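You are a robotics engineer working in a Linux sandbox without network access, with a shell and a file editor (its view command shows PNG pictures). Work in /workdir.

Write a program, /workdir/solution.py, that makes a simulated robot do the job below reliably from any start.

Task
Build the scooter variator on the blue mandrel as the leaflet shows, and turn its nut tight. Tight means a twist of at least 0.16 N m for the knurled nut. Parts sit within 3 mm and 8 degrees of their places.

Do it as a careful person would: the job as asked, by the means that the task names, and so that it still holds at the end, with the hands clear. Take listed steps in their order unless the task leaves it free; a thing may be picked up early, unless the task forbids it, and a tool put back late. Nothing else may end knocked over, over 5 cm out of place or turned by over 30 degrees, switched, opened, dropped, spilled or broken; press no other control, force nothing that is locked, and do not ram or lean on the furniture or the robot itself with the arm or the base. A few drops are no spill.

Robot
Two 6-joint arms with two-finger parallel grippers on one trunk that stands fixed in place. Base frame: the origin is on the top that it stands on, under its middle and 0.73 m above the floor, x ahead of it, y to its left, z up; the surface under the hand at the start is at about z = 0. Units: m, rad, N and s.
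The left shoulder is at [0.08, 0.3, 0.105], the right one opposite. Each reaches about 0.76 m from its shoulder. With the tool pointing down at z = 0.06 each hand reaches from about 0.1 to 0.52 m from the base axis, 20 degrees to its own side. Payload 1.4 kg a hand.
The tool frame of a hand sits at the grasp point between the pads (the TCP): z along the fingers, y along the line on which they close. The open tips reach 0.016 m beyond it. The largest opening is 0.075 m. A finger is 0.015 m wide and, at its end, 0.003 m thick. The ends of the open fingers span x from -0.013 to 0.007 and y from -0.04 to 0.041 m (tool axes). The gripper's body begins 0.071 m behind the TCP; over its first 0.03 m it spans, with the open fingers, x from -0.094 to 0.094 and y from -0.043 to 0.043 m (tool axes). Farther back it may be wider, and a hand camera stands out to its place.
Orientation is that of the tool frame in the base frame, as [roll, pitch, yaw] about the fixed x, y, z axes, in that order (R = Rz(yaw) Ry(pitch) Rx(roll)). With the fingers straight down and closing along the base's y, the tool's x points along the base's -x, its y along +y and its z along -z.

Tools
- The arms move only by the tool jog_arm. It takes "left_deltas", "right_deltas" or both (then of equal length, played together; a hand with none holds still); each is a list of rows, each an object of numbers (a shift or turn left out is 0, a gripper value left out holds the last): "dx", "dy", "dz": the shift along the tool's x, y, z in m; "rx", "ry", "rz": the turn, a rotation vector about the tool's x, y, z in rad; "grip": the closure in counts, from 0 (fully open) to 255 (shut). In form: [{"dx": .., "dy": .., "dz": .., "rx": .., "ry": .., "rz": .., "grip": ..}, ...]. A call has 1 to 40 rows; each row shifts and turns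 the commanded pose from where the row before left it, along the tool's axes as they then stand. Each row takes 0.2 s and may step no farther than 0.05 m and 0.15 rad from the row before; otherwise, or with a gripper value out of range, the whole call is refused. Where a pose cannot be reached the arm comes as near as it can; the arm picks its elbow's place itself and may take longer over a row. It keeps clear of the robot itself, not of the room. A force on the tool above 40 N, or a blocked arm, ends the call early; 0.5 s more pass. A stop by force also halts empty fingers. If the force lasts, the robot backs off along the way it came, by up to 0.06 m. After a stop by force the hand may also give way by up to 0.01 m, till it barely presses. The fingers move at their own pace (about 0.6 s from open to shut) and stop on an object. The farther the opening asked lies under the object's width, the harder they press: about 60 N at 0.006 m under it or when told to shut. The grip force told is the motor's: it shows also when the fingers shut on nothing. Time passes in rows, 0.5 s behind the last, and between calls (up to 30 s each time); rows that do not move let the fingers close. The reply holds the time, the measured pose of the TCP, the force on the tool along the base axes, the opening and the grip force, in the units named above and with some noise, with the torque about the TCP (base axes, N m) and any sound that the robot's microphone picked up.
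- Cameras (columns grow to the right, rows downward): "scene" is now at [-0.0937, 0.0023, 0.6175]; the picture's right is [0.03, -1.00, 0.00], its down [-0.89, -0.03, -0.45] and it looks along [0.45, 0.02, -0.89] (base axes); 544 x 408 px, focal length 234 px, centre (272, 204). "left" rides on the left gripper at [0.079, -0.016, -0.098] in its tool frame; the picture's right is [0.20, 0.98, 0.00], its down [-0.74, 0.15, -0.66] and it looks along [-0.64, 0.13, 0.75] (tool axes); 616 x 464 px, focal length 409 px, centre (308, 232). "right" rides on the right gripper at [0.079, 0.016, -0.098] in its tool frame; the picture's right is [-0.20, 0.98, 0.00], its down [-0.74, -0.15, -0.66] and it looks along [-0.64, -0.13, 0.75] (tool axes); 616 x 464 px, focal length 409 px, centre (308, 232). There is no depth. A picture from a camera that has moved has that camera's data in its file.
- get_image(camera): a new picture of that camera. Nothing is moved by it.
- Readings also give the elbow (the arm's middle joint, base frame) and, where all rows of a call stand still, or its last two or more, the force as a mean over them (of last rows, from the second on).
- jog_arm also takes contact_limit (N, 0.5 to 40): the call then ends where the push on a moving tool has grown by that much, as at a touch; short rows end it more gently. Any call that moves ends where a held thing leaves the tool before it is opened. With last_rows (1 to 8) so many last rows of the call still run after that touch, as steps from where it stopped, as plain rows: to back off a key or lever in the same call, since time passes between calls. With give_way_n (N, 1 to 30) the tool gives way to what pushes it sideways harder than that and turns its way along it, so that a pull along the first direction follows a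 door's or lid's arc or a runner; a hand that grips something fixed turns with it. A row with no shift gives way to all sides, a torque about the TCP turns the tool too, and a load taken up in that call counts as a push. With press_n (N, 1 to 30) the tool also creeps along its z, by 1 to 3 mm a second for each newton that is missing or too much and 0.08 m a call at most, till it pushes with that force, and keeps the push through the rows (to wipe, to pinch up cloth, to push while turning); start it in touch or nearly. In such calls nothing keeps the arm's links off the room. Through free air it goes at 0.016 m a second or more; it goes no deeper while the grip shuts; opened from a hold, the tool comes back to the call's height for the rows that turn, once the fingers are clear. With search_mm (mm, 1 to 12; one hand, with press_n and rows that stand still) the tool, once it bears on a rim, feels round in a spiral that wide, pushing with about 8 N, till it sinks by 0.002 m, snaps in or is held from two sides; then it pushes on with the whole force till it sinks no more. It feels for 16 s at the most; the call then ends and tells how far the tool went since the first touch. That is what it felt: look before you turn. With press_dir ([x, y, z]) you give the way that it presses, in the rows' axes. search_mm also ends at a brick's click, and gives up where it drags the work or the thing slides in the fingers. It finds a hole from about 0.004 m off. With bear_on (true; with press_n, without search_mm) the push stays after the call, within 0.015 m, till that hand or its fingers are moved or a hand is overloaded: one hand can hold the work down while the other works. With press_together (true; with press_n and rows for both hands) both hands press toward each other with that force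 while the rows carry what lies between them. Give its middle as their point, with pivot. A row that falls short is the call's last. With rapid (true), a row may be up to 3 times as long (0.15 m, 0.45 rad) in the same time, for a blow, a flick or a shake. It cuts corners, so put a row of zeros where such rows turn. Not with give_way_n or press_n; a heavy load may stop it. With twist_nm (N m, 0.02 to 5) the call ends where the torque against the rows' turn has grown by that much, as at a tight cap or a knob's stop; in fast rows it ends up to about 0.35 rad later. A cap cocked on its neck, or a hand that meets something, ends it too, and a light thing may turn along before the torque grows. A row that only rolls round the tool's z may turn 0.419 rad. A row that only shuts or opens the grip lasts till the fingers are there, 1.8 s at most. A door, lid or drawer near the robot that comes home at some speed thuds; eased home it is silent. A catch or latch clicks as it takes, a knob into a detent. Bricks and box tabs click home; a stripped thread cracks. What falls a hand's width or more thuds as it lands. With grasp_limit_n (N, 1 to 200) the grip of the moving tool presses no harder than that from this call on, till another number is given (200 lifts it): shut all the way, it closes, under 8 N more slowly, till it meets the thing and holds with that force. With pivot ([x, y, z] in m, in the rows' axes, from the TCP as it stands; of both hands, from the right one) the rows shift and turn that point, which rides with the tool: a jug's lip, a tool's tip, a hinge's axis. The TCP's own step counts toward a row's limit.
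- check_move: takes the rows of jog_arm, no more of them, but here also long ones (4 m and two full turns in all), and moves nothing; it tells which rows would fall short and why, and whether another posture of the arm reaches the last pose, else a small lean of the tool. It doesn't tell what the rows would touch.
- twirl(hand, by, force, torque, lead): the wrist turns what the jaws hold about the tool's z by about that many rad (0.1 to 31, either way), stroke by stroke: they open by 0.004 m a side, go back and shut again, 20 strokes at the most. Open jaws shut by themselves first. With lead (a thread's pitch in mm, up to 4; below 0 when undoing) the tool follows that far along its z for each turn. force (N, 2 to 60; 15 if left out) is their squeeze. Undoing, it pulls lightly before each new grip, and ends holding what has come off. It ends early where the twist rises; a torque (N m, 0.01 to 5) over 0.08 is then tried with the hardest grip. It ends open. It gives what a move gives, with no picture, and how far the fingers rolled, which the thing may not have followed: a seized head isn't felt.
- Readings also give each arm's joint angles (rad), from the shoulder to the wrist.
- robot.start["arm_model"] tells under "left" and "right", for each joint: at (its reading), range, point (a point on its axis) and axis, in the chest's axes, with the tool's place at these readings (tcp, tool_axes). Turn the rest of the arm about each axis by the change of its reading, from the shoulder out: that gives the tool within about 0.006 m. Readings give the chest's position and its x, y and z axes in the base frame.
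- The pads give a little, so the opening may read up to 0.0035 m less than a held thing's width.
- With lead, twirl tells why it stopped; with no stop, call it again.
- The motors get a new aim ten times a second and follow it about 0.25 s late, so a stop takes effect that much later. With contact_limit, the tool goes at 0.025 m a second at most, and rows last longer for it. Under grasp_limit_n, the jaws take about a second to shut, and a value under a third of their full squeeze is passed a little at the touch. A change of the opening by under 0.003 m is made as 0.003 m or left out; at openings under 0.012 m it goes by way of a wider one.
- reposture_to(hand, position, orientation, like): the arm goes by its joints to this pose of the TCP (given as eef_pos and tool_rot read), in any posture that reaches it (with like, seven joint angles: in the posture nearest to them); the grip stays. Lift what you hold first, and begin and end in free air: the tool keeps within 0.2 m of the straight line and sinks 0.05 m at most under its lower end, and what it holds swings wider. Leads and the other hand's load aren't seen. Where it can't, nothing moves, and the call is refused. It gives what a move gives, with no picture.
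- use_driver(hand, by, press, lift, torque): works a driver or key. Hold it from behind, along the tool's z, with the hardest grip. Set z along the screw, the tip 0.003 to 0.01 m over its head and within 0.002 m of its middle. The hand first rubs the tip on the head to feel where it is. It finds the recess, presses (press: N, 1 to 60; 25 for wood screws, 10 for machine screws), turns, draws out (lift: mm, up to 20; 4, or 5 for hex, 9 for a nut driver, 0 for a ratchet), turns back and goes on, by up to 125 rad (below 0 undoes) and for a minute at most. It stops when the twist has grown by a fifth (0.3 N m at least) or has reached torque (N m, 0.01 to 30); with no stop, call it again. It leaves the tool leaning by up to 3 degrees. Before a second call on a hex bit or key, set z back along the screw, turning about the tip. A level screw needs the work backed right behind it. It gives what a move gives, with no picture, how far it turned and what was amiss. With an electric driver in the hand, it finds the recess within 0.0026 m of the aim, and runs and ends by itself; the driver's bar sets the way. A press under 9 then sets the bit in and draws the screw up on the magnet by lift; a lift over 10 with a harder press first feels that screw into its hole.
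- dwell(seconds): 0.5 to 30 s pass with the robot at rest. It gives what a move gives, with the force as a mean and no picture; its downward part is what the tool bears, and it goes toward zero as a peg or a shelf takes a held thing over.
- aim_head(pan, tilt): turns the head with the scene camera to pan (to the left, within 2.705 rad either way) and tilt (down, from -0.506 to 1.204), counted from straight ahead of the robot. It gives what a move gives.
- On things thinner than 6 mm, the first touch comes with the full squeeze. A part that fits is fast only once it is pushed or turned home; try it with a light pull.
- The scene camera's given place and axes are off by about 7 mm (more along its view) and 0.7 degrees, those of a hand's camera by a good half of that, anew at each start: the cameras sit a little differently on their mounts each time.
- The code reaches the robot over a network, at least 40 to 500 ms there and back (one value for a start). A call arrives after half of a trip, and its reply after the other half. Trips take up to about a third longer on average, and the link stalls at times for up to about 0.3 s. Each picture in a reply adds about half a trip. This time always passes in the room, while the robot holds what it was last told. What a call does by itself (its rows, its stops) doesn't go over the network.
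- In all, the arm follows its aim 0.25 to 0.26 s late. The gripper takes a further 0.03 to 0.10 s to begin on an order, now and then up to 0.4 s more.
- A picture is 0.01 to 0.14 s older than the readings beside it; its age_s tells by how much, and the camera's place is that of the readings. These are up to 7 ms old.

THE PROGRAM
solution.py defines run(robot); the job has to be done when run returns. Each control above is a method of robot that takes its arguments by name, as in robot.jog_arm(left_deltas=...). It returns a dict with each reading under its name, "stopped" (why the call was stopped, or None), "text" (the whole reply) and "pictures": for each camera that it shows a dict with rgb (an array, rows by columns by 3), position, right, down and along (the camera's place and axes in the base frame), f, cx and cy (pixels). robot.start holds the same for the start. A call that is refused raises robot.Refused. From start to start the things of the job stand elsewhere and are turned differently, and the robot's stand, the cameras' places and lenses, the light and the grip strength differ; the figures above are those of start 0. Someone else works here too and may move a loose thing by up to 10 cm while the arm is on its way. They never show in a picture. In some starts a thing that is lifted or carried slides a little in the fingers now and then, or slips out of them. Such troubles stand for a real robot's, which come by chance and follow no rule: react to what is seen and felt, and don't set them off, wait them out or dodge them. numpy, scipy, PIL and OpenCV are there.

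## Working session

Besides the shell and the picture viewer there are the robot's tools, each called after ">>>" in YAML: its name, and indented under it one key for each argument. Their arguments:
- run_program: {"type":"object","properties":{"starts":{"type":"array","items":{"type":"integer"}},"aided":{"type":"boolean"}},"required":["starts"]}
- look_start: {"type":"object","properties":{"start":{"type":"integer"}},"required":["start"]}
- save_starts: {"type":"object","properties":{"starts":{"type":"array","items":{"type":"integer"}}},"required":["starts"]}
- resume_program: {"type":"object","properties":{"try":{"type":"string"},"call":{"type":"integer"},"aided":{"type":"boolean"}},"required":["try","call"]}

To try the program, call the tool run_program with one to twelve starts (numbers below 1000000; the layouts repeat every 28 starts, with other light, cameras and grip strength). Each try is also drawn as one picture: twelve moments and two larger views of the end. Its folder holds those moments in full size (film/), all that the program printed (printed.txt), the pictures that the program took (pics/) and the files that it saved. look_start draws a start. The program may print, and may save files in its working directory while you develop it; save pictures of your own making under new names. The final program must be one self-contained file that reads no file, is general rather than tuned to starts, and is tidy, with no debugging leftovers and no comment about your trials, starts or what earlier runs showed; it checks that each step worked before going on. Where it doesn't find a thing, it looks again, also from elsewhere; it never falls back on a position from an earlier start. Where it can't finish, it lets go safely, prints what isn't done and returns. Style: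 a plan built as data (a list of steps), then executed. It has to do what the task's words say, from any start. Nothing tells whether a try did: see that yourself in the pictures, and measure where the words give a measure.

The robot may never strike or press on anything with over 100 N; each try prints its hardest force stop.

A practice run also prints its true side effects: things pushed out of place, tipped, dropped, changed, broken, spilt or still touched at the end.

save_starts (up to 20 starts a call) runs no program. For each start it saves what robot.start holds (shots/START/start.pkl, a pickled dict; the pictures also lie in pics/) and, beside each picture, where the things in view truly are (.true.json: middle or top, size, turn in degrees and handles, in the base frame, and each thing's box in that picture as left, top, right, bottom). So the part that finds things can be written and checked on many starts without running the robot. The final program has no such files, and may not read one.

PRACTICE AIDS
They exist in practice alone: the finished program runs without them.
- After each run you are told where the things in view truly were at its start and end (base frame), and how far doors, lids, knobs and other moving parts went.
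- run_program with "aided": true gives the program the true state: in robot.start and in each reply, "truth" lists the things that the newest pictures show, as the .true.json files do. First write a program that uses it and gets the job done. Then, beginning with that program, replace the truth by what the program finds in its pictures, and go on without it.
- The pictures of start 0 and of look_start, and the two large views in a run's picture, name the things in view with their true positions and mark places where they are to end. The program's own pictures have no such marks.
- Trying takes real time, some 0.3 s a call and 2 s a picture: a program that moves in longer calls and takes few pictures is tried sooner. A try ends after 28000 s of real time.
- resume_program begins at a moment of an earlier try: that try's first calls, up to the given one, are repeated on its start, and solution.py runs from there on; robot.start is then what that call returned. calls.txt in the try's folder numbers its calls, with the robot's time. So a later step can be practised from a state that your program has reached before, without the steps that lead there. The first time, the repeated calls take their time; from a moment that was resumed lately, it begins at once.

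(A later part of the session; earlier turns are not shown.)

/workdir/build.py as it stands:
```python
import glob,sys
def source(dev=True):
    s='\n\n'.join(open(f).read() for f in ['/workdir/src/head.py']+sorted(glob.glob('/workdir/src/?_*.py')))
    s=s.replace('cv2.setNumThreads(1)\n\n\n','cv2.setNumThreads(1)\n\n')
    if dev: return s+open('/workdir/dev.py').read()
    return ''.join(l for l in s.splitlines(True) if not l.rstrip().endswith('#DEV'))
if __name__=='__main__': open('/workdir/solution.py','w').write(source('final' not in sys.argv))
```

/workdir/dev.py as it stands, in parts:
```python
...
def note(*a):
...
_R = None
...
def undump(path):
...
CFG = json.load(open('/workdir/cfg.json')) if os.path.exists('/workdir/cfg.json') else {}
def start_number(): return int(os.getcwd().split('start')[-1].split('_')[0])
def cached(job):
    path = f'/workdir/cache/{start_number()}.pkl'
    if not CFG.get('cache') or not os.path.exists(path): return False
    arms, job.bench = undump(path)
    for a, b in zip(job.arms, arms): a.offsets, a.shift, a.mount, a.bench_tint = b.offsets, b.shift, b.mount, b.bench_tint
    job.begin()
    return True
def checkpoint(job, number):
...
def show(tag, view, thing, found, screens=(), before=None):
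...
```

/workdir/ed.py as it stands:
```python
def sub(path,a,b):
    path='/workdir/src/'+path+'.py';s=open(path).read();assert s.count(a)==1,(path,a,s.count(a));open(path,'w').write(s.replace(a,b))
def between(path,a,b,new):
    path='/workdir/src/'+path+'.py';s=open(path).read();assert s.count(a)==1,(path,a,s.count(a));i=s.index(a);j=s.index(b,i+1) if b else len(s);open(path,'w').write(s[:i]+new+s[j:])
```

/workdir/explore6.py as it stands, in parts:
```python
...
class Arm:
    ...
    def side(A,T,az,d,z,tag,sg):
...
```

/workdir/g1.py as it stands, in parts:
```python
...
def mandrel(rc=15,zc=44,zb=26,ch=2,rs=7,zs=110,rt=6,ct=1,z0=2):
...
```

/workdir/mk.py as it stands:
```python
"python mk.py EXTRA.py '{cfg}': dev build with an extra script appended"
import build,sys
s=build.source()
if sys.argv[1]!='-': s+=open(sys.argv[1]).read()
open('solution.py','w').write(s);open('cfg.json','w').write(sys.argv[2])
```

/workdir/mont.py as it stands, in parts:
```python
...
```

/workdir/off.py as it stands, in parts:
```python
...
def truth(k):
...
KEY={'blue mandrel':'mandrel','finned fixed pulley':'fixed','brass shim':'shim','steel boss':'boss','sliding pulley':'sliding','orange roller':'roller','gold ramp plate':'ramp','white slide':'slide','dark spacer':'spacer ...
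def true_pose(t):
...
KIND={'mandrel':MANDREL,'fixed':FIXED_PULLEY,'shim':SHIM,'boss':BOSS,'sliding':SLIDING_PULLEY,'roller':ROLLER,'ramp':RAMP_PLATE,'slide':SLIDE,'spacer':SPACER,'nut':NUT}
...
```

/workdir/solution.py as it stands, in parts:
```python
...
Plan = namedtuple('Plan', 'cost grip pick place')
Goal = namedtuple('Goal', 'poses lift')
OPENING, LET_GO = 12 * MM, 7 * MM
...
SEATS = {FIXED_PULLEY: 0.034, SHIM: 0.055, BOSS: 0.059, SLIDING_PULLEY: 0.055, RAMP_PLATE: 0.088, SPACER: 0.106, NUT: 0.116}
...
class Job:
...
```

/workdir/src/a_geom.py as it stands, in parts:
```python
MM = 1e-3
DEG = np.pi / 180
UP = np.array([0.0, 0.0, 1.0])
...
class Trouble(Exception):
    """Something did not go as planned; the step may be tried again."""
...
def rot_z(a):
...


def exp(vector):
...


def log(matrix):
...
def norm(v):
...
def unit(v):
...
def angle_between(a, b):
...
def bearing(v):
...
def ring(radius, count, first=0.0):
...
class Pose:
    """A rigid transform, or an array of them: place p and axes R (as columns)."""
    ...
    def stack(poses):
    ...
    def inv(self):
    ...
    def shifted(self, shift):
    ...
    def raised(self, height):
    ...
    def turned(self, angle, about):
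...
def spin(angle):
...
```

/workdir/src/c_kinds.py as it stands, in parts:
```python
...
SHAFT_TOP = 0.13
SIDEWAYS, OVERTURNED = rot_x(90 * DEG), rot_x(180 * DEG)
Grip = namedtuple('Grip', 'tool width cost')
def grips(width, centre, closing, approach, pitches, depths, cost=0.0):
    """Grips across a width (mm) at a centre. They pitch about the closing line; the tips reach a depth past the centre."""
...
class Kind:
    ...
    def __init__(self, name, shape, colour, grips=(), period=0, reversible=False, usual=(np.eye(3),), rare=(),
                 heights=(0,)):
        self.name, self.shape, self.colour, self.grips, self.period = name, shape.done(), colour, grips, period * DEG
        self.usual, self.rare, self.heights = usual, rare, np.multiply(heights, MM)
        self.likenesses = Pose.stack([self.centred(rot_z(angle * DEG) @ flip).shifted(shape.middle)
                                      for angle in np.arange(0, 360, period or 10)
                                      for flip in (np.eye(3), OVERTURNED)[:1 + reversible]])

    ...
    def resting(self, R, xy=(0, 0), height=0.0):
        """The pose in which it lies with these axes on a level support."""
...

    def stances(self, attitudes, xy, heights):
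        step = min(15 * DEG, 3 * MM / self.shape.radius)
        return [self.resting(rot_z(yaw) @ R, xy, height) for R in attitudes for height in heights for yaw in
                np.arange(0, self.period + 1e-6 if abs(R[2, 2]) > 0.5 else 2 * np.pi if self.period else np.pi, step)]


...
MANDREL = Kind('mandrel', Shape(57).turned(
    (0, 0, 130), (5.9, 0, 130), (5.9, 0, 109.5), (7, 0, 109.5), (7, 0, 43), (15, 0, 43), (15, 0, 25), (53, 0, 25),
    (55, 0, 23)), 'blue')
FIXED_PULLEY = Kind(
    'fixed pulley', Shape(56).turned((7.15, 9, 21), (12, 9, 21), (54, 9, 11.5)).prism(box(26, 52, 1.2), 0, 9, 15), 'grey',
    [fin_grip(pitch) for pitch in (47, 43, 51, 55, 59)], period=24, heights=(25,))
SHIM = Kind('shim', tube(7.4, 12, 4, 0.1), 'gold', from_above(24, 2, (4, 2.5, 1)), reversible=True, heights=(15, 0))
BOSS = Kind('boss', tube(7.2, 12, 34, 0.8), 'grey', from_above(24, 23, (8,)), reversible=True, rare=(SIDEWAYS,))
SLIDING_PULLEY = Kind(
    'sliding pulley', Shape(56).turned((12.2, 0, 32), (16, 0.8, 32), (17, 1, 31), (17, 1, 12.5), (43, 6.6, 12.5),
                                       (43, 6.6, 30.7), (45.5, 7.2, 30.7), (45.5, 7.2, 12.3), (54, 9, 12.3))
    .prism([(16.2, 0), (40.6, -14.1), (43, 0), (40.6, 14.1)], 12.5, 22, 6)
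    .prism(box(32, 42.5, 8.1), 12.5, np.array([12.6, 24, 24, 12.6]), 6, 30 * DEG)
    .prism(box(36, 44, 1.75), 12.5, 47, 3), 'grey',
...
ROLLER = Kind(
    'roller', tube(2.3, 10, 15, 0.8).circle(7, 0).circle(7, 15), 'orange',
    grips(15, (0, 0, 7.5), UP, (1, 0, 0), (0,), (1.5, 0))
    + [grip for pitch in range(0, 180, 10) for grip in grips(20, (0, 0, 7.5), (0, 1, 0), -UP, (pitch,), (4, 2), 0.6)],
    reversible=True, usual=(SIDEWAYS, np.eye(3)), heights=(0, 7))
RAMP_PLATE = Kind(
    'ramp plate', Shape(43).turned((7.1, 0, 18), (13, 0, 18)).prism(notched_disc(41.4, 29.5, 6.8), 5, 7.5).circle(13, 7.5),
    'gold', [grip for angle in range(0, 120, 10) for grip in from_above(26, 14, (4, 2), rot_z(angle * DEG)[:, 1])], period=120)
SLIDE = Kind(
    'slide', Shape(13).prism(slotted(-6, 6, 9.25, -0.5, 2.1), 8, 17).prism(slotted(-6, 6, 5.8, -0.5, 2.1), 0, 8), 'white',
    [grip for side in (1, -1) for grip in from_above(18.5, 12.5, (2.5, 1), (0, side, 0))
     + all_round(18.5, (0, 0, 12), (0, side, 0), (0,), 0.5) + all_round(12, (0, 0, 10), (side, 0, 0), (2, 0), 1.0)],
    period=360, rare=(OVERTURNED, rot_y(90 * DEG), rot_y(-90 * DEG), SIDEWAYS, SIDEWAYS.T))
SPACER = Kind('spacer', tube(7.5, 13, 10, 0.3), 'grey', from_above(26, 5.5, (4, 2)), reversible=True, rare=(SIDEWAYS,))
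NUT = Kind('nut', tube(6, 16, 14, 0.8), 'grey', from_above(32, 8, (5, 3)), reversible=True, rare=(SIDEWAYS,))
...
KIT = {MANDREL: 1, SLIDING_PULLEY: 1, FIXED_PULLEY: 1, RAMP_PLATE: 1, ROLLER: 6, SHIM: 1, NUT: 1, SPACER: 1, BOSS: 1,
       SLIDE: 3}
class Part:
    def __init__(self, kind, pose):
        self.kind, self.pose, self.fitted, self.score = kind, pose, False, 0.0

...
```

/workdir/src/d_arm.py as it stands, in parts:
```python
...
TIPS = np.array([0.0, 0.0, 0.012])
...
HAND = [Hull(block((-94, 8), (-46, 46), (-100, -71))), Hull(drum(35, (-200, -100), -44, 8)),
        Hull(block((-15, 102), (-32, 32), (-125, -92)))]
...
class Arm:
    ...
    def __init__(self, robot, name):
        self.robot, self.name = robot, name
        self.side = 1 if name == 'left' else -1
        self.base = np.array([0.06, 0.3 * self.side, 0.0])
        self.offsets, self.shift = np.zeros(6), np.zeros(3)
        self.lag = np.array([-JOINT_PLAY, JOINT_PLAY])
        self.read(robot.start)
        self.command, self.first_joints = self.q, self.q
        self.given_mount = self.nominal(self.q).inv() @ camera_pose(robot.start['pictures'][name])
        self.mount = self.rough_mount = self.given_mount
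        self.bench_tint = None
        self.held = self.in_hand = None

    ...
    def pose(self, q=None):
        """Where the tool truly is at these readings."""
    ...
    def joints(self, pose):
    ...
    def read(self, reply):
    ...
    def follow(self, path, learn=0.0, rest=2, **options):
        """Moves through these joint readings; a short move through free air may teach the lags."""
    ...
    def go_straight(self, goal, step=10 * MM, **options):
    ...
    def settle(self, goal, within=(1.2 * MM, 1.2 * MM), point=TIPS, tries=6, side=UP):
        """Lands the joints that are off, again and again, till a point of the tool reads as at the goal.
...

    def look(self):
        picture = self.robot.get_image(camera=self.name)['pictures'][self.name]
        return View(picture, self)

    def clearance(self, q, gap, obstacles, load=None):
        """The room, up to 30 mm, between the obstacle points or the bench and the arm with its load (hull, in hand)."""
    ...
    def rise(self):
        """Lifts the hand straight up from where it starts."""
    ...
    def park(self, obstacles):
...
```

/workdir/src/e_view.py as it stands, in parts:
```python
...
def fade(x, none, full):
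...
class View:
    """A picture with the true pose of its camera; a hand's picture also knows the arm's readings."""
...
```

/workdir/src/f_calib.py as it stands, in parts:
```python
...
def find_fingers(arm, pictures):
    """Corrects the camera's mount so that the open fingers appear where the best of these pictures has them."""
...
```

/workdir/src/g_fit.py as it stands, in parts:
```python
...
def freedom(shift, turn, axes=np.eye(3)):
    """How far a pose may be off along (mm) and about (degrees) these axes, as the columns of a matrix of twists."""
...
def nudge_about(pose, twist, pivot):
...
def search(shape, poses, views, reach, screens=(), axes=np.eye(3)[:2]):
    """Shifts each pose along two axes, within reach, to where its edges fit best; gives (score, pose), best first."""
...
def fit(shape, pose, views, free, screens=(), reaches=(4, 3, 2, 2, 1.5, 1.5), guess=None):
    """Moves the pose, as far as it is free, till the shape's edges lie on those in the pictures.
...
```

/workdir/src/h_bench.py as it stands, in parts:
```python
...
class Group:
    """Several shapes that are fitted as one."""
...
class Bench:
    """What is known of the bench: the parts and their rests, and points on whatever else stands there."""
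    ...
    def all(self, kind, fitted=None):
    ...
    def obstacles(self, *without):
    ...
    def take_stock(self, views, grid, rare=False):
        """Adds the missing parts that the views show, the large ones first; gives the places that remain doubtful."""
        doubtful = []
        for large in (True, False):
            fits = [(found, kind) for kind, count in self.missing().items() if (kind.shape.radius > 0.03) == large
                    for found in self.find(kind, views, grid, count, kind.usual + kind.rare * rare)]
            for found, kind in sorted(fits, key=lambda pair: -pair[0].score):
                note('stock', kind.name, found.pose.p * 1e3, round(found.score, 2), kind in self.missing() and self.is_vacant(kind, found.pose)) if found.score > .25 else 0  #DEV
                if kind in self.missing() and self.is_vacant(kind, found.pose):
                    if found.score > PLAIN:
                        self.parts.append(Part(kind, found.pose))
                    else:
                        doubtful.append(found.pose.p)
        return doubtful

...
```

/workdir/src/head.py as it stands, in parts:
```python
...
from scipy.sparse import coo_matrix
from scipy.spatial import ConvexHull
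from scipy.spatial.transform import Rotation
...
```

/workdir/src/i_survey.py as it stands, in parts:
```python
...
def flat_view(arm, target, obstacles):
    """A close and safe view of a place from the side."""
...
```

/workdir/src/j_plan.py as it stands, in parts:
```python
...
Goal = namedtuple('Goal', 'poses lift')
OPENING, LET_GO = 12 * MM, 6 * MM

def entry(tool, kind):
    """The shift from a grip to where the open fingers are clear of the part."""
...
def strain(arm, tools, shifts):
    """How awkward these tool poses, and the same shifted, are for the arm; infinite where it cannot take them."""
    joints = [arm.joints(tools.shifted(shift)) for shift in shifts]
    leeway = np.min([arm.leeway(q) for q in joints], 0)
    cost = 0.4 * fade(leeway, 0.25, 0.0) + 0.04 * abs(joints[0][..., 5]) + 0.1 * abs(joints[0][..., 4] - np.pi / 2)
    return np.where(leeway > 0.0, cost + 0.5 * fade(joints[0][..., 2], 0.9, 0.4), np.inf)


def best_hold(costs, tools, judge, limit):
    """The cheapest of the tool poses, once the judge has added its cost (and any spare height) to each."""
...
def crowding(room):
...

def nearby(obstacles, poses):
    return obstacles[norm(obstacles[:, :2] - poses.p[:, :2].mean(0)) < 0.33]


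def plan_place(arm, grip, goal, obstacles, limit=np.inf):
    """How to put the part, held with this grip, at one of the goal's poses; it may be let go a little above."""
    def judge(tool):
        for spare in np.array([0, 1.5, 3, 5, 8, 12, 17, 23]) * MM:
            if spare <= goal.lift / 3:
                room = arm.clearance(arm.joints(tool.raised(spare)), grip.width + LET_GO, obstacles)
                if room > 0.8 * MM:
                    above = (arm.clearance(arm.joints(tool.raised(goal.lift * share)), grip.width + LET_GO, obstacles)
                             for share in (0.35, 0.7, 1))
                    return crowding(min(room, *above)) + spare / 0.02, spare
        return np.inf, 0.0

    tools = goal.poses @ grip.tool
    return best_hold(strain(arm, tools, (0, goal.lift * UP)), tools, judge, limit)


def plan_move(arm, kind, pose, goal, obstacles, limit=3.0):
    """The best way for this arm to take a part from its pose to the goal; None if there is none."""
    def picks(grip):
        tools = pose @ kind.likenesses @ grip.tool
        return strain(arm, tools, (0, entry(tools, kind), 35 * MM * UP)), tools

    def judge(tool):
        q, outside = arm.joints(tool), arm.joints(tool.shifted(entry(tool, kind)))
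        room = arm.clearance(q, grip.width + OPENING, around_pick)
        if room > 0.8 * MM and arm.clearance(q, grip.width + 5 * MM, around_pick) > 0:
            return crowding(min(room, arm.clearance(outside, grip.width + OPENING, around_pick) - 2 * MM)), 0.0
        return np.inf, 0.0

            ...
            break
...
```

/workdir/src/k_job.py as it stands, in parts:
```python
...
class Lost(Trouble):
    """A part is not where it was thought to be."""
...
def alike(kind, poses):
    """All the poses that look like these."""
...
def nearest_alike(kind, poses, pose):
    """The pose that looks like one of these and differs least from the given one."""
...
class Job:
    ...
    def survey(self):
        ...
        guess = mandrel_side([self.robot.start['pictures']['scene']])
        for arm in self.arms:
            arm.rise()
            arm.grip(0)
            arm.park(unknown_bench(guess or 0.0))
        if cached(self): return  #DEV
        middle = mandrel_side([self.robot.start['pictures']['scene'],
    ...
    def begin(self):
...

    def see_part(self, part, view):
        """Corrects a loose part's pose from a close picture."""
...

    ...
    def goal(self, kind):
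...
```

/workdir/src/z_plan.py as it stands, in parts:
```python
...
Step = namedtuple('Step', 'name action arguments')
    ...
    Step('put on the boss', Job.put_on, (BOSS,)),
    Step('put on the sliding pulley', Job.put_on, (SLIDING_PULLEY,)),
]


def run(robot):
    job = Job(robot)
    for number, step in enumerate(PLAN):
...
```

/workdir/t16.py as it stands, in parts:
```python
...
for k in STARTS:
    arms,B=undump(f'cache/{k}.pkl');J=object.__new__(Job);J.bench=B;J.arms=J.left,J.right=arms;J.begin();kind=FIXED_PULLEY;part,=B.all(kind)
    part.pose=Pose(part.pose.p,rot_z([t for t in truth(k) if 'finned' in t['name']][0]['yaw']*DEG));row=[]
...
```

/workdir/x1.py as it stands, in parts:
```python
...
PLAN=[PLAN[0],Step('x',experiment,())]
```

```bash
cd /workdir && cat > t23.py <<'E'
exec(open('off.py').read())
np.set_printoptions(precision=0,suppress=True,linewidth=200)
arms,B=undump('cache/22.pkl');J=object.__new__(Job);J.bench=B;J.arms=J.left,J.right=arms;J.begin();p,=B.all(FIXED_PULLEY);a=arms[0]
g=FIXED_PULLEY.grips[-1];tools=p.pose@FIXED_PULLEY.likenesses@g.tool
for i in (4,9):
    q=a.joints(tools[i].shifted(entry(tools[i],FIXED_PULLEY)))
    print(i,q/DEG,[(o.kind.name,o.pose.p*1e3,round(1e3*a.clearance(q,g.width+OPENING,o.pose(o.kind.shape.skin)))) for o in B.parts if a.clearance(q,g.width+OPENING,o.pose(o.kind.shape.skin))<.01])
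# all layouts with the true places: which fin grips are possible
for k in range(28):
    B=Bench();T=[t for t in truth(k) if t['name'] in KEY]
    B.parts=[Part(KIND[KEY[t['name']]],true_pose(t)) for t in T];J.bench=B;J.begin();p,=B.all(FIXED_PULLEY)
    a.offsets*=0;a.shift*=0;out=[]
    for big in (0,1):
        ob=B.obstacles(p,*[o for o in B.parts if big and o.kind is not MANDREL])
        pl=plan_move(a,FIXED_PULLEY,p.pose,J.goal(FIXED_PULLEY),ob);out.append(pl and (FIXED_PULLEY.grips.index(pl.grip),round(float(pl.cost),1)))
    print(k,out,end='; ')
E
timeout 500 python t23.py
```

```text
4 [-16.  25. 107.  51.  59.  90.] [('boss', array([389., 314.,  -1.]), -2)]
9 [ 44.  22. 111.  48. 121. -90.] [('mandrel', array([348.,  23.,  -0.]), -2)]
0 [(0, 0.6), (0, 0.6)]; 1 [(0, 0.7), (0, 0.7)]; 2 [(0, 0.7), (0, 0.7)]; 3 [(0, 0.7), (0, 0.7)]; 4 [(0, 0.6), (0, 0.6)]; 5 [(2, 0.7), (2, 0.7)]; 6 [(0, 0.6), (0, 0.6)]; 7 [(0, 0.7), (0, 0.7)]; 8 [(3, 0.7), (0, 0.6)]; 9 [(3, 0.8), (0, 0.6)]; 10 [(0, 0.7), (0, 0.7)]; 11 [(2, 0.8), (0, 0.7)]; 12 [(0, 0.7), (0, 0.7)]; 13 [(0, 0.6), (0, 0.6)]; 14 [(0, 0.7), (0, 0.7)]; 15 [(4, 1.2), (0, 0.6)]; 16 [(0, 0.7), (0, 0.7)]; 17 [(0, 0.7), (0, 0.7)]; 18 [(0, 0.7), (0, 0.7)]; 19 [(0, 0.6), (0, 0.6)]; 20 [(0, 0.6), (0, 0.6)]; 21 [(0, 0.7), (0, 0.7)]; 22 [(2, 0.9), (0, 0.7)]; 23 [(2, 0.9), (0, 0.7)]; 24 [(0, 0.7), (0, 0.7)]; 25 [(0, 0.7), (0, 0.7)]; 26 [(0, 0.6), (0, 0.6)]; 27 [(0, 0.7), (0, 0.7)]; 
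```

```bash
cd /workdir && python - <<'E'
from ed import *
sub('head',"from scipy.spatial import ConvexHull","from scipy.spatial import ConvexHull, cKDTree")
sub('k_job',"""        for arm in self.arms:
            arm.rise()
            arm.grip(0)
""","""        for arm in self.arms:
            arm.rise()
            find_fingers(arm, [self.robot.start['pictures'][arm.name], arm.picture()])
            arm.grip(0)
""")
sub('d_arm',"""    def look(self):
        picture = self.robot.get_image(camera=self.name)['pictures'][self.name]
        return View(picture, self)
""","""    def picture(self):
        return self.robot.get_image(camera=self.name)['pictures'][self.name]

    def look(self):
        return View(self.picture(), self)
""")
sub('c_kinds',"self.kind, self.pose, self.fitted, self.score = kind, pose, False, 0.0","self.kind, self.pose, self.score = kind, pose, 0.0\n        self.fitted = self.staged = False")
between('k_job',"    def see_part(",None,'''    def see_part(self, part, view, turns=None):
        """Corrects a loose part's pose from a close picture."""
        kind, shape, screens = part.kind, part.kind.shape, self.bench.screens(part)
        if turns is None:
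            turns = [0] if kind is FIXED_PULLEY else np.array([0, -1, 1]) * min(10 * DEG, 3 * MM / shape.radius)
        start = search(shape, [part.pose.turned(turn, part.middle) for turn in turns], [view], 6 * MM, screens)[0][1]
        found = fit(shape, start, [view], freedom((3, 3, 0.8), (0.4, 0.4, 10 * (len(turns) > 1))), screens)
        show('part', view, part, found, screens)  #DEV
        if found.score < 0.3:
            raise Lost(part, 'is no longer in its place')
        part.pose = found.pose

    def see_fins(self, part):
        """Finds how the fixed pulley is turned; its fins show only from the side."""
        q = flat_view(self.left, part.middle, self.bench.obstacles())
        if q is not None:
            self.left.travel(q, self.bench.obstacles())
            self.see_part(part, self.left.look(), np.arange(-12, 12, 1.5) * DEG)

    def see_hold(self, arm, view, first=False):
        """Corrects the pose of the held part in the hand."""
        part, shape = arm.held, arm.held.kind.shape
        guess, free = view.tool @ arm.in_hand, freedom((1.5, 0.3, 1.5), (1.5, 5, 1.5), view.tool.R)
        found = fit(shape, guess, [view], free, reaches=(5, 4, 3, 2, 2, 1.5))
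        if first or found.score < 0.8 * part.score:
            poses = [nudge_about(guess, np.r_[0, 0, 0, view.tool.R[:, 1] * turn * DEG], view.tool(TIPS))
                     for turn in (0, -5, 5, -10, 10, -16, 16, -24, 24)]
            fits = [fit(shape, pose, [view], free, reaches=(5, 4, 3, 2, 2, 1.5))
                    for _, pose in search(shape, poses, [view], 5 * MM, axes=view.tool.R.T[::2])[:3]]
            found = max(fits + [found._replace(score=1.08 * found.score)], key=lambda found: found.score)
        show('hold', view, part, found, (), guess)  #DEV
        if found.score < 0.25:
            raise Trouble(f'the {part.kind.name} is not seen in the hand')
        part.pose, part.score, arm.in_hand = found.pose, found.score, view.tool.inv() @ found.pose

    def see_stack(self, view, before=None):
        """Moves the mandrel and all that is on it to where this picture has them; a part may be before them."""
        base, turning = self.mandrel.pose, bool(self.bench.all(SLIDING_PULLEY, True))
        group = Group([(part.kind.shape, base.inv() @ part.pose) for part in self.stack()])
        screens = [(before.kind.shape, before.pose)] if before else []
        start = search(group, [base @ spin(turn * DEG) for turn in (0, -3, 3, -6, 6)[:1 + 4 * turning]],
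                       [view], 4 * MM, screens)[0][1]
        guess = self.surveyed @ spin(start.yaw)
        found = fit(group, start, [view], freedom((1.5, 1.5, 1), (0.25, 0.25, 3 * turning)), screens, guess=guess)
        show('stack', view, group, found, screens, self.surveyed @ spin(base.yaw))  #DEV
        if found.score < 0.2:
            raise Trouble('the mandrel is not seen')
        for part in self.stack() + [before] * (before is not None and before is not view.arm.held):
            part.pose = found.pose @ base.inv() @ part.pose

    def see_seated(self, part, view):
        """Makes sure that the part sits where it was put, and counts it to the stack."""
        self.see_stack(view, part)
        shape, screens = part.kind.shape, [(other.kind.shape, other.pose) for other in self.stack()]
        found = fit(shape, part.pose, [view], freedom((1, 1, 2), (2, 2, 3)), screens, (6, 4, 3, 2, 2, 1.5))
        show('seated', view, part, found, screens)  #DEV
        if part.kind.period:
            part.pose = part.pose @ spin(log(part.pose.R.T @ found.pose.R)[2] * (part.kind is not SLIDE))
        part.fitted = True

    # ------------------------------------------------ handling things

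    def travel(self, arm, tool):
        arm.travel(arm.joints(tool), self.bench.obstacles(arm.held))

    def pick(self, arm, part, plan):
        """Looks at the part from just outside its grip, takes it and lifts it."""
        kind, tool = part.kind, plan.pick.tool
        on_part, outside, arm.width = part.pose.inv() @ tool, entry(tool, kind), plan.grip.width
        arm.grip(arm.width + OPENING)
        self.travel(arm, tool.shifted(outside))
        for _ in range(3):
            arm.settle(tool.shifted(outside), side=outside)
            self.see_part(part, arm.look())
            tool = part.pose @ on_part
            error = tool.shifted(outside) - arm.pose()
            if norm(error[:2]) < 2.5 * MM and norm(error[3:]) < 3 * DEG:
                break
        if kind is FIXED_PULLEY:
            tool = tool.shifted(-1.5 * MM * unit(outside))
        arm.go_straight(tool, 8 * MM, learn=0.3)
        note('at grip', (tool - arm.pose()) * 1e3)  #DEV
        arm.settle(tool, (1.5 * MM, 1.5 * MM), tries=3, side=outside)
        note('at grip', (tool - arm.pose()) * 1e3)  #DEV
        if norm(tool(TIPS) - arm.pose()(TIPS)) > 4 * MM:
            arm.go_straight(tool.shifted(outside))
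            raise Trouble(f'something is in the way at the {kind.name}')
        arm.grip(0)
        meant, got, middle = on_part.inv(), arm.pose().inv() @ part.pose, kind.shape.middle
        twist = np.r_[got(middle) - meant(middle), (got - meant)[3:]] * [1, 0, 1, 0, 1, 0]
        arm.held, arm.in_hand = part, nudge_about(meant, twist, meant(middle))
        note('gap', round(arm.gap * 1e3, 1), arm.width * 1e3)  #DEV
        arm.go_straight(arm.pose().raised(35 * MM), 7 * MM, learn=0.5)
        if not arm.width - 5 * MM < arm.gap < arm.width + 4 * MM:
            raise Lost(part, 'was missed')
        self.see_hold(arm, arm.look(), first=True)

    def place_for_held(self, arm, goal, planned):
        """How to put the held part down: as it was planned or, failing that, in any other way."""
        grip, obstacles = Grip(arm.in_hand.inv(), arm.width, 0), self.bench.obstacles(arm.held)
        nearest = nearest_alike(arm.held.kind, [planned], planned)
        for poses in (Pose.stack([nearest]), goal.poses):
            place = plan_place(arm, grip, Goal(poses, goal.lift), obstacles)
            if place.tool:
                return place
        raise Trouble(f'the {arm.held.kind.name} is held askew')

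    def let_go(self, arm, lift):
        """Opens the fingers and takes them away."""
        kind, tool = arm.held.kind, arm.pose()
        arm.grip(arm.width + LET_GO)
        arm.held = None
        if kind is FIXED_PULLEY:
            arm.go_straight(tool.shifted(entry(tool, kind)), 7 * MM)
        arm.go_straight(arm.pose().raised(lift), 10 * MM)

    # ------------------------------------------------ moving parts to better places

    def free_spots(self, part, arm):
        """Roomy places on the bench that this arm and the left one reach well."""
        ground = self.bench.ground
        room = cKDTree(self.bench.obstacles(part)[:, :2]).query(ground)[0] - part.kind.shape.radius
        far = np.array([norm(ground - one.base[:2]) for one in (self.left, arm)])
        cost = (1.5 * fade(room, 0.1, 0.02) + (room < 0.03) * 9 + (abs(far - 0.3) / 0.15).max(0) ** 2
                + 9 * (norm(ground - part.middle[:2]) < 0.03))
        for _ in range(5):
            spot = ground[cost.argmin()]
            cost = cost + 9 * (norm(ground - spot) < 0.05)
            yield spot

    def staging_goals(self, kind, spot):
        """Ways to lay the part there: as it is fitted, so that it tips into that attitude, or any way that is left."""
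        outward = bearing(spot - self.left.base[:2])
        yaws = [rot_z(outward + (turn + half) * DEG) for turn in (0, -20, 20, -40, 40) for half in (0, 180)]
        tilts = [exp([*axis, 0]) for axis in ring(14 * DEG, 4)]
        for attitudes in ([yaw @ kind.usual[0] for yaw in yaws],
                          [yaw @ tilt @ kind.usual[0] for yaw in yaws for tilt in tilts],
                          [yaw @ R for yaw in yaws for R in kind.usual[1:] + kind.rare if R is not OVERTURNED]):
            if attitudes:
                yield Goal(alike(kind, [kind.resting(R, spot) for R in attitudes]), 30 * MM)

    def staging_plan(self, part):
        arms, obstacles = [arm for arm in self.arms if arm.bench_tint is not None], self.bench.obstacles(part)
        for level in range(3):
            options = []
            for arm in arms:
                if can_pick(arm, part.kind, part.pose, obstacles):
                    for spot in self.free_spots(part, arm):
                        goal = next(itertools.islice(self.staging_goals(part.kind, spot), level, None), None)
                        plan = goal and plan_move(arm, part.kind, part.pose, goal, obstacles, 2.5)
                        if plan:
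                            options.append((plan.cost + 0.3 * (arm is self.right), arm, plan, goal))
                            break
            if options:
                return min(options, key=lambda option: option[0])[1:]
        return None

    def stage(self, part):
        """Moves a part to where the left arm can take it well; tells whether there was a way to."""
        found = part.kind is not FIXED_PULLEY and self.staging_plan(part)
        if not found:
            return False
        arm, plan, goal = found
        note('stage', part.kind.name, arm.name, part.kind.grips.index(plan.grip), round(plan.cost, 2), plan.place.spare, part.pose.p * 1e3, plan.place.tool.p * 1e3)  #DEV
        if arm is self.right:
            self.left.park(self.bench.obstacles())
        self.pick(arm, part, plan)
        self.put_down(arm, self.place_for_held(arm, goal, plan.place.tool @ plan.grip.tool.inv()), goal.lift)
        if arm is self.right:
            arm.park(self.bench.obstacles())
        return True

    def put_down(self, arm, place, lift):
        part = arm.held
        self.travel(arm, place.tool.raised(lift))
        arm.go_straight(place.tool.raised(place.spare + 8 * MM), 8 * MM, learn=0.3)
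        arm.go_straight(place.tool.raised(place.spare), 4 * MM)
        note('put down', (arm.pose() - place.tool) * 1e3)  #DEV
        pose = arm.pose() @ arm.in_hand
        part.pose, part.staged = part.kind.settled(pose), True
        self.let_go(arm, lift)
        self.see_part(part, arm.look())

    def hindrance(self, part, goal):
        """The loose part that is most in the way of taking this one to its goal."""
        loose = [other for other in self.bench.parts if other.kind in KIT and not other.fitted and other is not part]
        plan = plan_move(self.left, part.kind, part.pose, goal, self.bench.obstacles(part, *loose))
        if not plan or not loose:
            return None
        q = self.left.joints(plan.pick.tool.shifted(entry(plan.pick.tool, part.kind) / 2))
        return min(loose, key=lambda other: self.left.clearance(q, plan.grip.width + OPENING, other.pose(other.kind.shape.skin)))

    def prepare(self, kind):
        """A loose part of this kind and the plan that takes it to a seat; parts are moved about till there is one."""
        for _ in range(5):
            parts = sorted(self.bench.all(kind, False), key=lambda part: (not part.staged, norm(part.middle - self.left.base)))
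            goal = self.goal(kind)
            for part in parts:
                plan = plan_move(self.left, kind, part.pose, goal, self.bench.obstacles(part), 3.0 if part.staged else 1.35)
                if plan:
                    return part, plan
            if not any(self.stage(part) for part in parts):
                for part in parts:
                    part.staged = True
                    if not plan_move(self.left, kind, part.pose, goal, self.bench.obstacles(part)):
                        other = self.hindrance(part, goal)
                        if other and self.stage(other):
                            break
        raise Trouble(f'there is no way to take the {kind.name} to its place')

    # ------------------------------------------------ building

    def seats(self, kind):
        """The places on the stack that are still free for this kind."""
        pulley, = self.bench.all(SLIDING_PULLEY)
        if kind is ROLLER:
            seats = [pulley.pose @ spin(angle * DEG) @ ROLLER_SEAT for angle in range(30, 360, 60)]
        elif kind is SLIDE:
            seats = [pulley.pose @ spin(angle * DEG) @ SLIDE_SEAT for angle in range(0, 360, 120)]
        else:
            outward = bearing(self.surveyed.p - self.left.base)
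            yaws = {SLIDING_PULLEY: (outward, outward + np.pi), RAMP_PLATE: (pulley.pose.yaw,),
                    FIXED_PULLEY: (0, 12 * DEG)}.get(kind, (0,))
            seats = [self.mandrel.pose @ Pose(SEATS[kind] * UP, rot_z(yaw - self.mandrel.pose.yaw)) for yaw in yaws]
        return [seat for seat in seats
                if all(norm(seat(kind.shape.middle) - part.middle) > 10 * MM for part in self.bench.all(kind, True))]

    def goal(self, kind):
        return Goal(alike(kind, self.seats(kind)), SHAFT_TOP + 8 * MM - SEATS[kind] if kind in SEATS else 33 * MM)

    def aim(self, arm, tool, lift, within):
        """Brings the held part over its seat, by pictures that show both; gives the tool's pose at the seat."""
        part, kind = arm.held, arm.held.kind
        for _ in range(5):
            arm.settle(tool.raised(lift), within, arm.in_hand(kind.shape.middle))
            view, wanted = arm.look(), tool @ arm.in_hand
            self.see_hold(arm, view)
            if not kind.large:
                self.see_stack(view, part)
            seat = nearest_alike(kind, self.seats(kind), wanted)
            tool, error = seat @ arm.in_hand.inv(), seat(kind.shape.middle) - part.middle
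            error, askew = error @ rot_z(-arm.side * arm.q[0]), norm((seat - part.pose)[3:])
            note('aim', error * 1e3 + lift * 1e3 * UP, round(askew / DEG, 1))  #DEV
            if (abs(error[:2]) < within).all() and askew < 2 * DEG:
                break
        return tool

    def lower(self, arm, tool, heights):
        """Lowers the tool through these heights, feeling round where it is held up; gives the height that it gets to."""
        for height in heights:
            arm.go_straight(tool.raised(height), 5 * MM)
            for radius in (1.0, 2.0, 3.0, 0):
                short = (arm.pose().p - tool.p)[2] - height
                note('lower', round(height * 1e3), (arm.pose() - tool.raised(height)) * 1e3, _R.last['left_contact_force'])  #DEV
                if short < 3 * MM or not radius:
                    break
                if CFG.get('peek'): self.see_hold(arm, arm.look())  #DEV
                press = tool.raised(max(height - 2 * MM, height + short - 7 * MM))
                arm.follow([arm.joints(press.shifted([*xy, 0])) for xy in [*ring(radius * MM, 10), (0, 0)]])
            if short >= 3 * MM:
                break
            tool = tool.shifted((arm.pose().p - tool.p) * [0.5, 0.5, 0])
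        return (arm.pose().p - tool.p)[2]

    def thread(self, arm, place, lift):
        """Lowers the held ring down the shaft."""
        kind = arm.held.kind
        top = SHAFT_TOP - SEATS[kind] - (9 * MM if kind is FIXED_PULLEY else 0)
        tool = self.aim(arm, place.tool, top + 5 * MM, (0.8 * MM, 0.6 * MM))
        height = self.lower(arm, tool, [*np.arange(top - 6 * MM, place.spare + 3 * MM, -9 * MM), place.spare])
        if height > place.spare + 4 * MM:
            arm.look()  #DEV
            raise Trouble(f'the {kind.name} does not go down the shaft')
        return tool

    def nest(self, arm, place, lift):
        """Lowers the held roller into its pocket, or the held slide onto its post."""
        tool = place.tool
        for _ in range(5):
            tool = self.aim(arm, tool, 18 * MM, (0.8 * MM, 0.5 * MM))
            arm.go_straight(tool.raised(place.spare), 4 * MM)
            note('nest', round(place.spare * 1e3), (arm.pose() - tool.raised(place.spare)) * 1e3)  #DEV
            if CFG.get('peek'): self.see_hold(arm, arm.look())  #DEV
            if (arm.pose().p - tool.p)[2] < place.spare + 2.5 * MM:
                return tool
            arm.go_straight(tool.raised(22 * MM), 6 * MM)
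        raise Trouble(f'the {arm.held.kind.name} does not go into its place')

    def put_on(self, kind):
        """Takes a part of this kind to its seat on the stack."""
        arm = self.left
        if kind is FIXED_PULLEY:
            self.see_fins(self.bench.all(kind)[0])
        part, plan = self.prepare(kind)
        goal = self.goal(kind)
        note('plan', kind.name, kind.grips.index(plan.grip), round(plan.cost, 2), plan.place.spare, arm.joints(plan.pick.tool), arm.joints(plan.place.tool))  #DEV
        if kind.large:
            arm.grip(plan.grip.width + OPENING)
            self.travel(arm, plan.place.tool.raised(goal.lift))
            arm.settle(plan.place.tool.raised(goal.lift - 4 * MM), tries=1)
            self.see_stack(arm.look())
        self.pick(arm, part, plan)
        place = self.place_for_held(arm, goal, plan.place.tool @ plan.grip.tool.inv())
        self.travel(arm, place.tool.raised(goal.lift + 4 * MM))
        tool = (self.thread if kind in SEATS else self.nest)(arm, place, goal.lift)
        part.pose = tool @ arm.in_hand
        self.let_go(arm, 20 * MM)
        self.see_seated(part, arm.look())
        arm.go_straight(arm.pose().raised(max(goal.lift - 20 * MM, 15 * MM)), 14 * MM)
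''')
sub('c_kinds',"self.usual, self.rare, self.heights = usual, rare, np.multiply(heights, MM)","self.usual, self.rare, self.heights = usual, rare, np.multiply(heights, MM)\n        self.large = shape.radius > 30 * MM")
sub('h_bench',"if (kind.shape.radius > 0.03) == large","if kind.large == large")
sub('c_kinds',"    def stances(",'''    def settled(self, pose):
        """The pose into which it tips on the bench when it is let go."""
        ups = [R[2] @ like for R in self.usual + self.rare for like in self.likenesses.R]
        up = pose.R @ max(ups, key=lambda up: pose.R[2] @ up)
        return self.resting(exp(unit(np.cross(up, UP)) * angle_between(up, UP)) @ pose.R, pose(self.shape.middle)[:2])

    def stances(''')
between('j_plan',"def plan_move",None,'''def picks(arm, kind, pose, grip):
    """The strains and the tool poses of all the ways to take a part with this grip."""
    tools = pose @ kind.likenesses @ grip.tool
    return strain(arm, tools, (0, entry(tools, kind), 35 * MM * UP)), tools


def plan_pick(arm, kind, pose, grip, obstacles, limit=np.inf):
    """How to take a part with this grip; the part's own skin is among the obstacles."""
    def judge(tool):
        q, outside = arm.joints(tool), arm.joints(tool.shifted(entry(tool, kind)))
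        room = arm.clearance(q, grip.width + OPENING, obstacles)
        if room > 0.8 * MM and arm.clearance(q, grip.width + 5 * MM, obstacles) > 0:
            return crowding(min(room, arm.clearance(outside, grip.width + OPENING, obstacles) - 2 * MM)), 0.0
        return np.inf, 0.0

    return best_hold(*picks(arm, kind, pose, grip), judge, limit)


def can_pick(arm, kind, pose, obstacles):
    around = nearby(np.r_[obstacles, pose(kind.shape.skin)], pose.p)
    return any(plan_pick(arm, kind, pose, grip, around).tool for grip in kind.grips)


def plan_move(arm, kind, pose, goal, obstacles, limit=3.0):
    """The best way for this arm to take a part from its pose to the goal; None if there is none."""
    around_pick = nearby(np.r_[obstacles, pose(kind.shape.skin)], pose.p)
    around_place = nearby(obstacles, goal.poses.p.mean(0))
    places = [strain(arm, goal.poses @ grip.tool, (0, goal.lift * UP)).min() for grip in kind.grips]
    least = [grip.cost + picks(arm, kind, pose, grip)[0].min() + place for grip, place in zip(kind.grips, places)]
    best = Plan(limit, None, None, None)
    for k in np.argsort(least):
        if least[k] >= best.cost - 0.05:
            break
        grip = kind.grips[k]
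        pick = plan_pick(arm, kind, pose, grip, around_pick, best.cost - grip.cost - places[k])
        place = pick.tool and plan_place(arm, grip, goal, around_place, best.cost - grip.cost - pick.cost)
        if place and place.tool:
            best = Plan(grip.cost + pick.cost + place.cost, grip, pick, place)
    return best if best.grip else None
''')
between('j_plan',"def nearby","def plan_place",'''def nearby(obstacles, place):
    return obstacles[norm(obstacles[:, :2] - place[:2]) < 0.33]


''')
sub('j_plan','''    return np.where(leeway > 0.0, cost''','''    low = tools.p[..., 2] + (tools.R[..., 2, :] @ HAND_CORNERS.T).min(-1) < 3 * MM
    return np.where((leeway > 0.0) & ~low, cost''')
sub('j_plan',"OPENING, LET_GO =","HAND_CORNERS = np.concatenate([hull.corners for hull in HAND])\nOPENING, LET_GO =")
sub('d_arm',"self.held = self.in_hand = None","self.held = self.in_hand = self.width = None")
sub('k_job',"        nearest = nearest_alike(arm.held.kind, [planned], planned)\n        for poses in (Pose.stack([nearest]), goal.poses):","        for poses in (Pose.stack([planned]), goal.poses):")
between('z_plan',"]\n\n\ndef run","def run","""    *(Step(f'put in roller {number} of 6', Job.put_on, (ROLLER,)) for number in range(1, 7)),
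    Step('put on the ramp plate', Job.put_on, (RAMP_PLATE,)),
    *(Step(f'put on slide {number} of 3', Job.put_on, (SLIDE,)) for number in range(1, 4)),
    Step('put on the spacer', Job.put_on, (SPACER,)),
]


""") if 0 else None
sub('z_plan',"(SLIDING_PULLEY,)),\n","""(SLIDING_PULLEY,)),
    *(Step(f'put in roller {number} of 6', Job.put_on, (ROLLER,)) for number in range(1, 7)),
    Step('put on the ramp plate', Job.put_on, (RAMP_PLATE,)),
    *(Step(f'put on slide {number} of 3', Job.put_on, (SLIDE,)) for number in range(1, 4)),
    Step('put on the spacer', Job.put_on, (SPACER,)),
""")
s=open('dev.py').read()
s=s.replace("    job.begin()\n    return True","    for p in job.bench.parts: p.staged = False\n    job.begin()\n    return True")
open('dev.py','w').write(s)
E
cat > t11.py <<'E'
exec(open('off.py').read())
np.set_printoptions(precision=0,suppress=True,linewidth=200)
ORDER=[FIXED_PULLEY,SHIM,BOSS,SLIDING_PULLEY]+[ROLLER]*6+[RAMP_PLATE]+[SLIDE]*3+[SPACER,NUT]
def stage(J,part):
    f=part.kind is not FIXED_PULLEY and J.staging_plan(part)
    if not f: return False
    arm,plan,goal=f;out.append(f'STAGE {part.kind.name[:3]} {arm.name[0]} g{part.kind.grips.index(plan.grip)} {plan.cost:.1f} s{plan.place.spare*1e3:.0f}')
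    part.pose=part.kind.settled(plan.place.tool@plan.grip.tool.inv());part.staged=True;return True
Job.stage=stage
for k in map(int,sys.argv[1:]):
    arms,B=undump(f'cache/{k}.pkl');J=object.__new__(Job);J.bench=B;J.arms=J.left,J.right=arms;J.begin();t0=time.time()
    out=[]
    for p in B.parts: p.staged=False
    for kind in ORDER:
        try:
            part,plan=J.prepare(kind);part.pose=plan.place.tool@plan.grip.tool.inv()
            if plan.cost>1 or part.staged: out.append(f'{kind.name[:3]} g{kind.grips.index(plan.grip)} {plan.cost:.1f} s{plan.place.spare*1e3:.0f}')
        except Trouble as t:
            part=B.all(kind,False)[0];out.append(f'{kind.name[:3]} NONE');part.pose=J.seats(kind)[0]
        part.fitted=True
    print(k,f'r{norm(J.mandrel.pose.p-J.left.base):.2f}',round(time.time()-t0),' | '.join(out),flush=True)
E
(timeout 550 python t11.py 0 2 5 8 9 11 > a.txt 2>&1 & timeout 550 python t11.py 13 15 17 22 23 27 > b.txt 2>&1; wait); cat a.txt b.txt
```

```text
0 r0.33 24 sli NONE
2 r0.27 20 
5 r0.33 17 rol g0 1.2 s5 | rol g1 1.1 s2 | STAGE sli r g94 0.1 s0 | sli g5 0.7 s0 | STAGE sli r g0 0.1 s0 | sli g92 0.7 s2 | spa g3 1.3 s0
8 r0.30 28 STAGE rol r g0 0.1 s0 | rol g0 0.8 s3 | STAGE rol r g0 0.0 s0 | rol g0 0.8 s3 | sli g97 1.0 s0 | STAGE nut r g5 0.2 s0 | nut g3 0.2 s0
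9 r0.33 22 rol g1 1.1 s2 | STAGE rol l g33 1.3 s0 | rol g0 0.9 s3
11 r0.31 30 STAGE rol l g33 1.2 s0 | rol g0 0.7 s3 | STAGE rol l g0 0.7 s0 | rol g0 0.7 s3
13 r0.32 24 STAGE rol r g0 0.0 s0 | rol g0 0.8 s3 | STAGE sli l g0 0.0 s0 | sli g5 0.5 s0
15 r0.35 54 fix g3 1.1 s0 | STAGE rol r g0 0.0 s0 | rol g0 0.8 s3 | STAGE sli r g0 0.1 s0 | sli g105 0.7 s0 | sli NONE | spa NONE
17 r0.34 34 STAGE rol r g0 0.0 s0 | rol g0 0.8 s3 | STAGE rol r g0 0.2 s0 | rol g0 0.8 s3 | STAGE sli r g0 0.0 s0 | sli g95 0.5 s0 | sli NONE
22 r0.40 18 STAGE bos l g0 0.0 s0 | fix g0 0.7 s0 | bos g0 0.0 s0 | rol g0 1.1 s3 | STAGE rol r g0 0.1 s0 | rol g0 1.1 s3 | STAGE sli l g100 0.1 s0 | sli g105 0.8 s0 | STAGE sli r g94 0.1 s0 | sli g1 0.6 s0 | STAGE spa r g5 0.8 s0 | spa g1 0.7 s0
23 r0.37 59 fix g4 1.1 s0 | STAGE rol r g0 0.0 s0 | rol g0 0.8 s5 | STAGE rol r g0 0.1 s0 | rol g0 0.9 s3 | rol NONE | STAGE sli r g92 0.0 s0 | sli g1 0.4 s0 | spa g15 1.3 s0
27 r0.44 49 STAGE rol r g0 0.0 s0 | rol g0 0.8 s5 | STAGE rol r g0 0.2 s0 | STAGE rol l g0 0.0 s0 | STAGE rol l g0 0.0 s0 | STAGE rol l g0 0.0 s0 | STAGE rol l g0 0.0 s0 | rol NONE | STAGE rol l g0 0.0 s0 | STAGE rol l g0 0.0 s0 | STAGE rol l g0 0.0 s0 | STAGE rol l g0 0.0 s0 | STAGE rol l g0 0.0 s0 | rol NONE | sli g95 1.1 s0 | STAGE sli r g98 0.1 s0 | sli g9 0.8 s0 | STAGE nut r g5 0.2 s0 | nut g1 0.4 s0
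```

```bash
cd /workdir && cat > x2.py <<'E'

def tr(name): return [(t['centre'],t['tilt'],t['yaw']) for t in _R.truth if name in t['name']]
def nut_experiment(job):
    arm=job.left;NUT.grips=NUT.grips[4:6];part,plan=job.prepare(NUT);goal=job.goal(NUT)
    job.pick(arm,part,plan);place=job.place_for_held(arm,goal,plan.place.tool@plan.grip.tool.inv())
    job.travel(arm,place.tool.raised(goal.lift+4*MM))
    tool=job.aim(arm,place.tool,19*MM,(.8*MM,.6*MM));note(tr('nut'),tr('mandrel'))
    for h in (14,10,6):
        arm.go_straight(tool.raised(h*MM),3*MM);note(h,(arm.pose()-tool)*1e3,_R.last['left_contact_force']);arm.look();note(tr('nut'))
    for i in range(9):
        r=job.robot.twirl(hand='left',by=3.14 if i<2 else 12.5,force=15,lead=2.0,torque=0.4);arm.read(r);note(r['text'].split('clock')[0],(arm.pose()-tool)*1e3,r['left_ft_torque']);arm.look();note(tr('nut'))
if start_number() in (11,13): PLAN=[PLAN[0],Step('x',nut_experiment,())]
E
python mk.py x2.py '{"cache":1,"views":1,"peek":1}'
```

```text
(no output)
```

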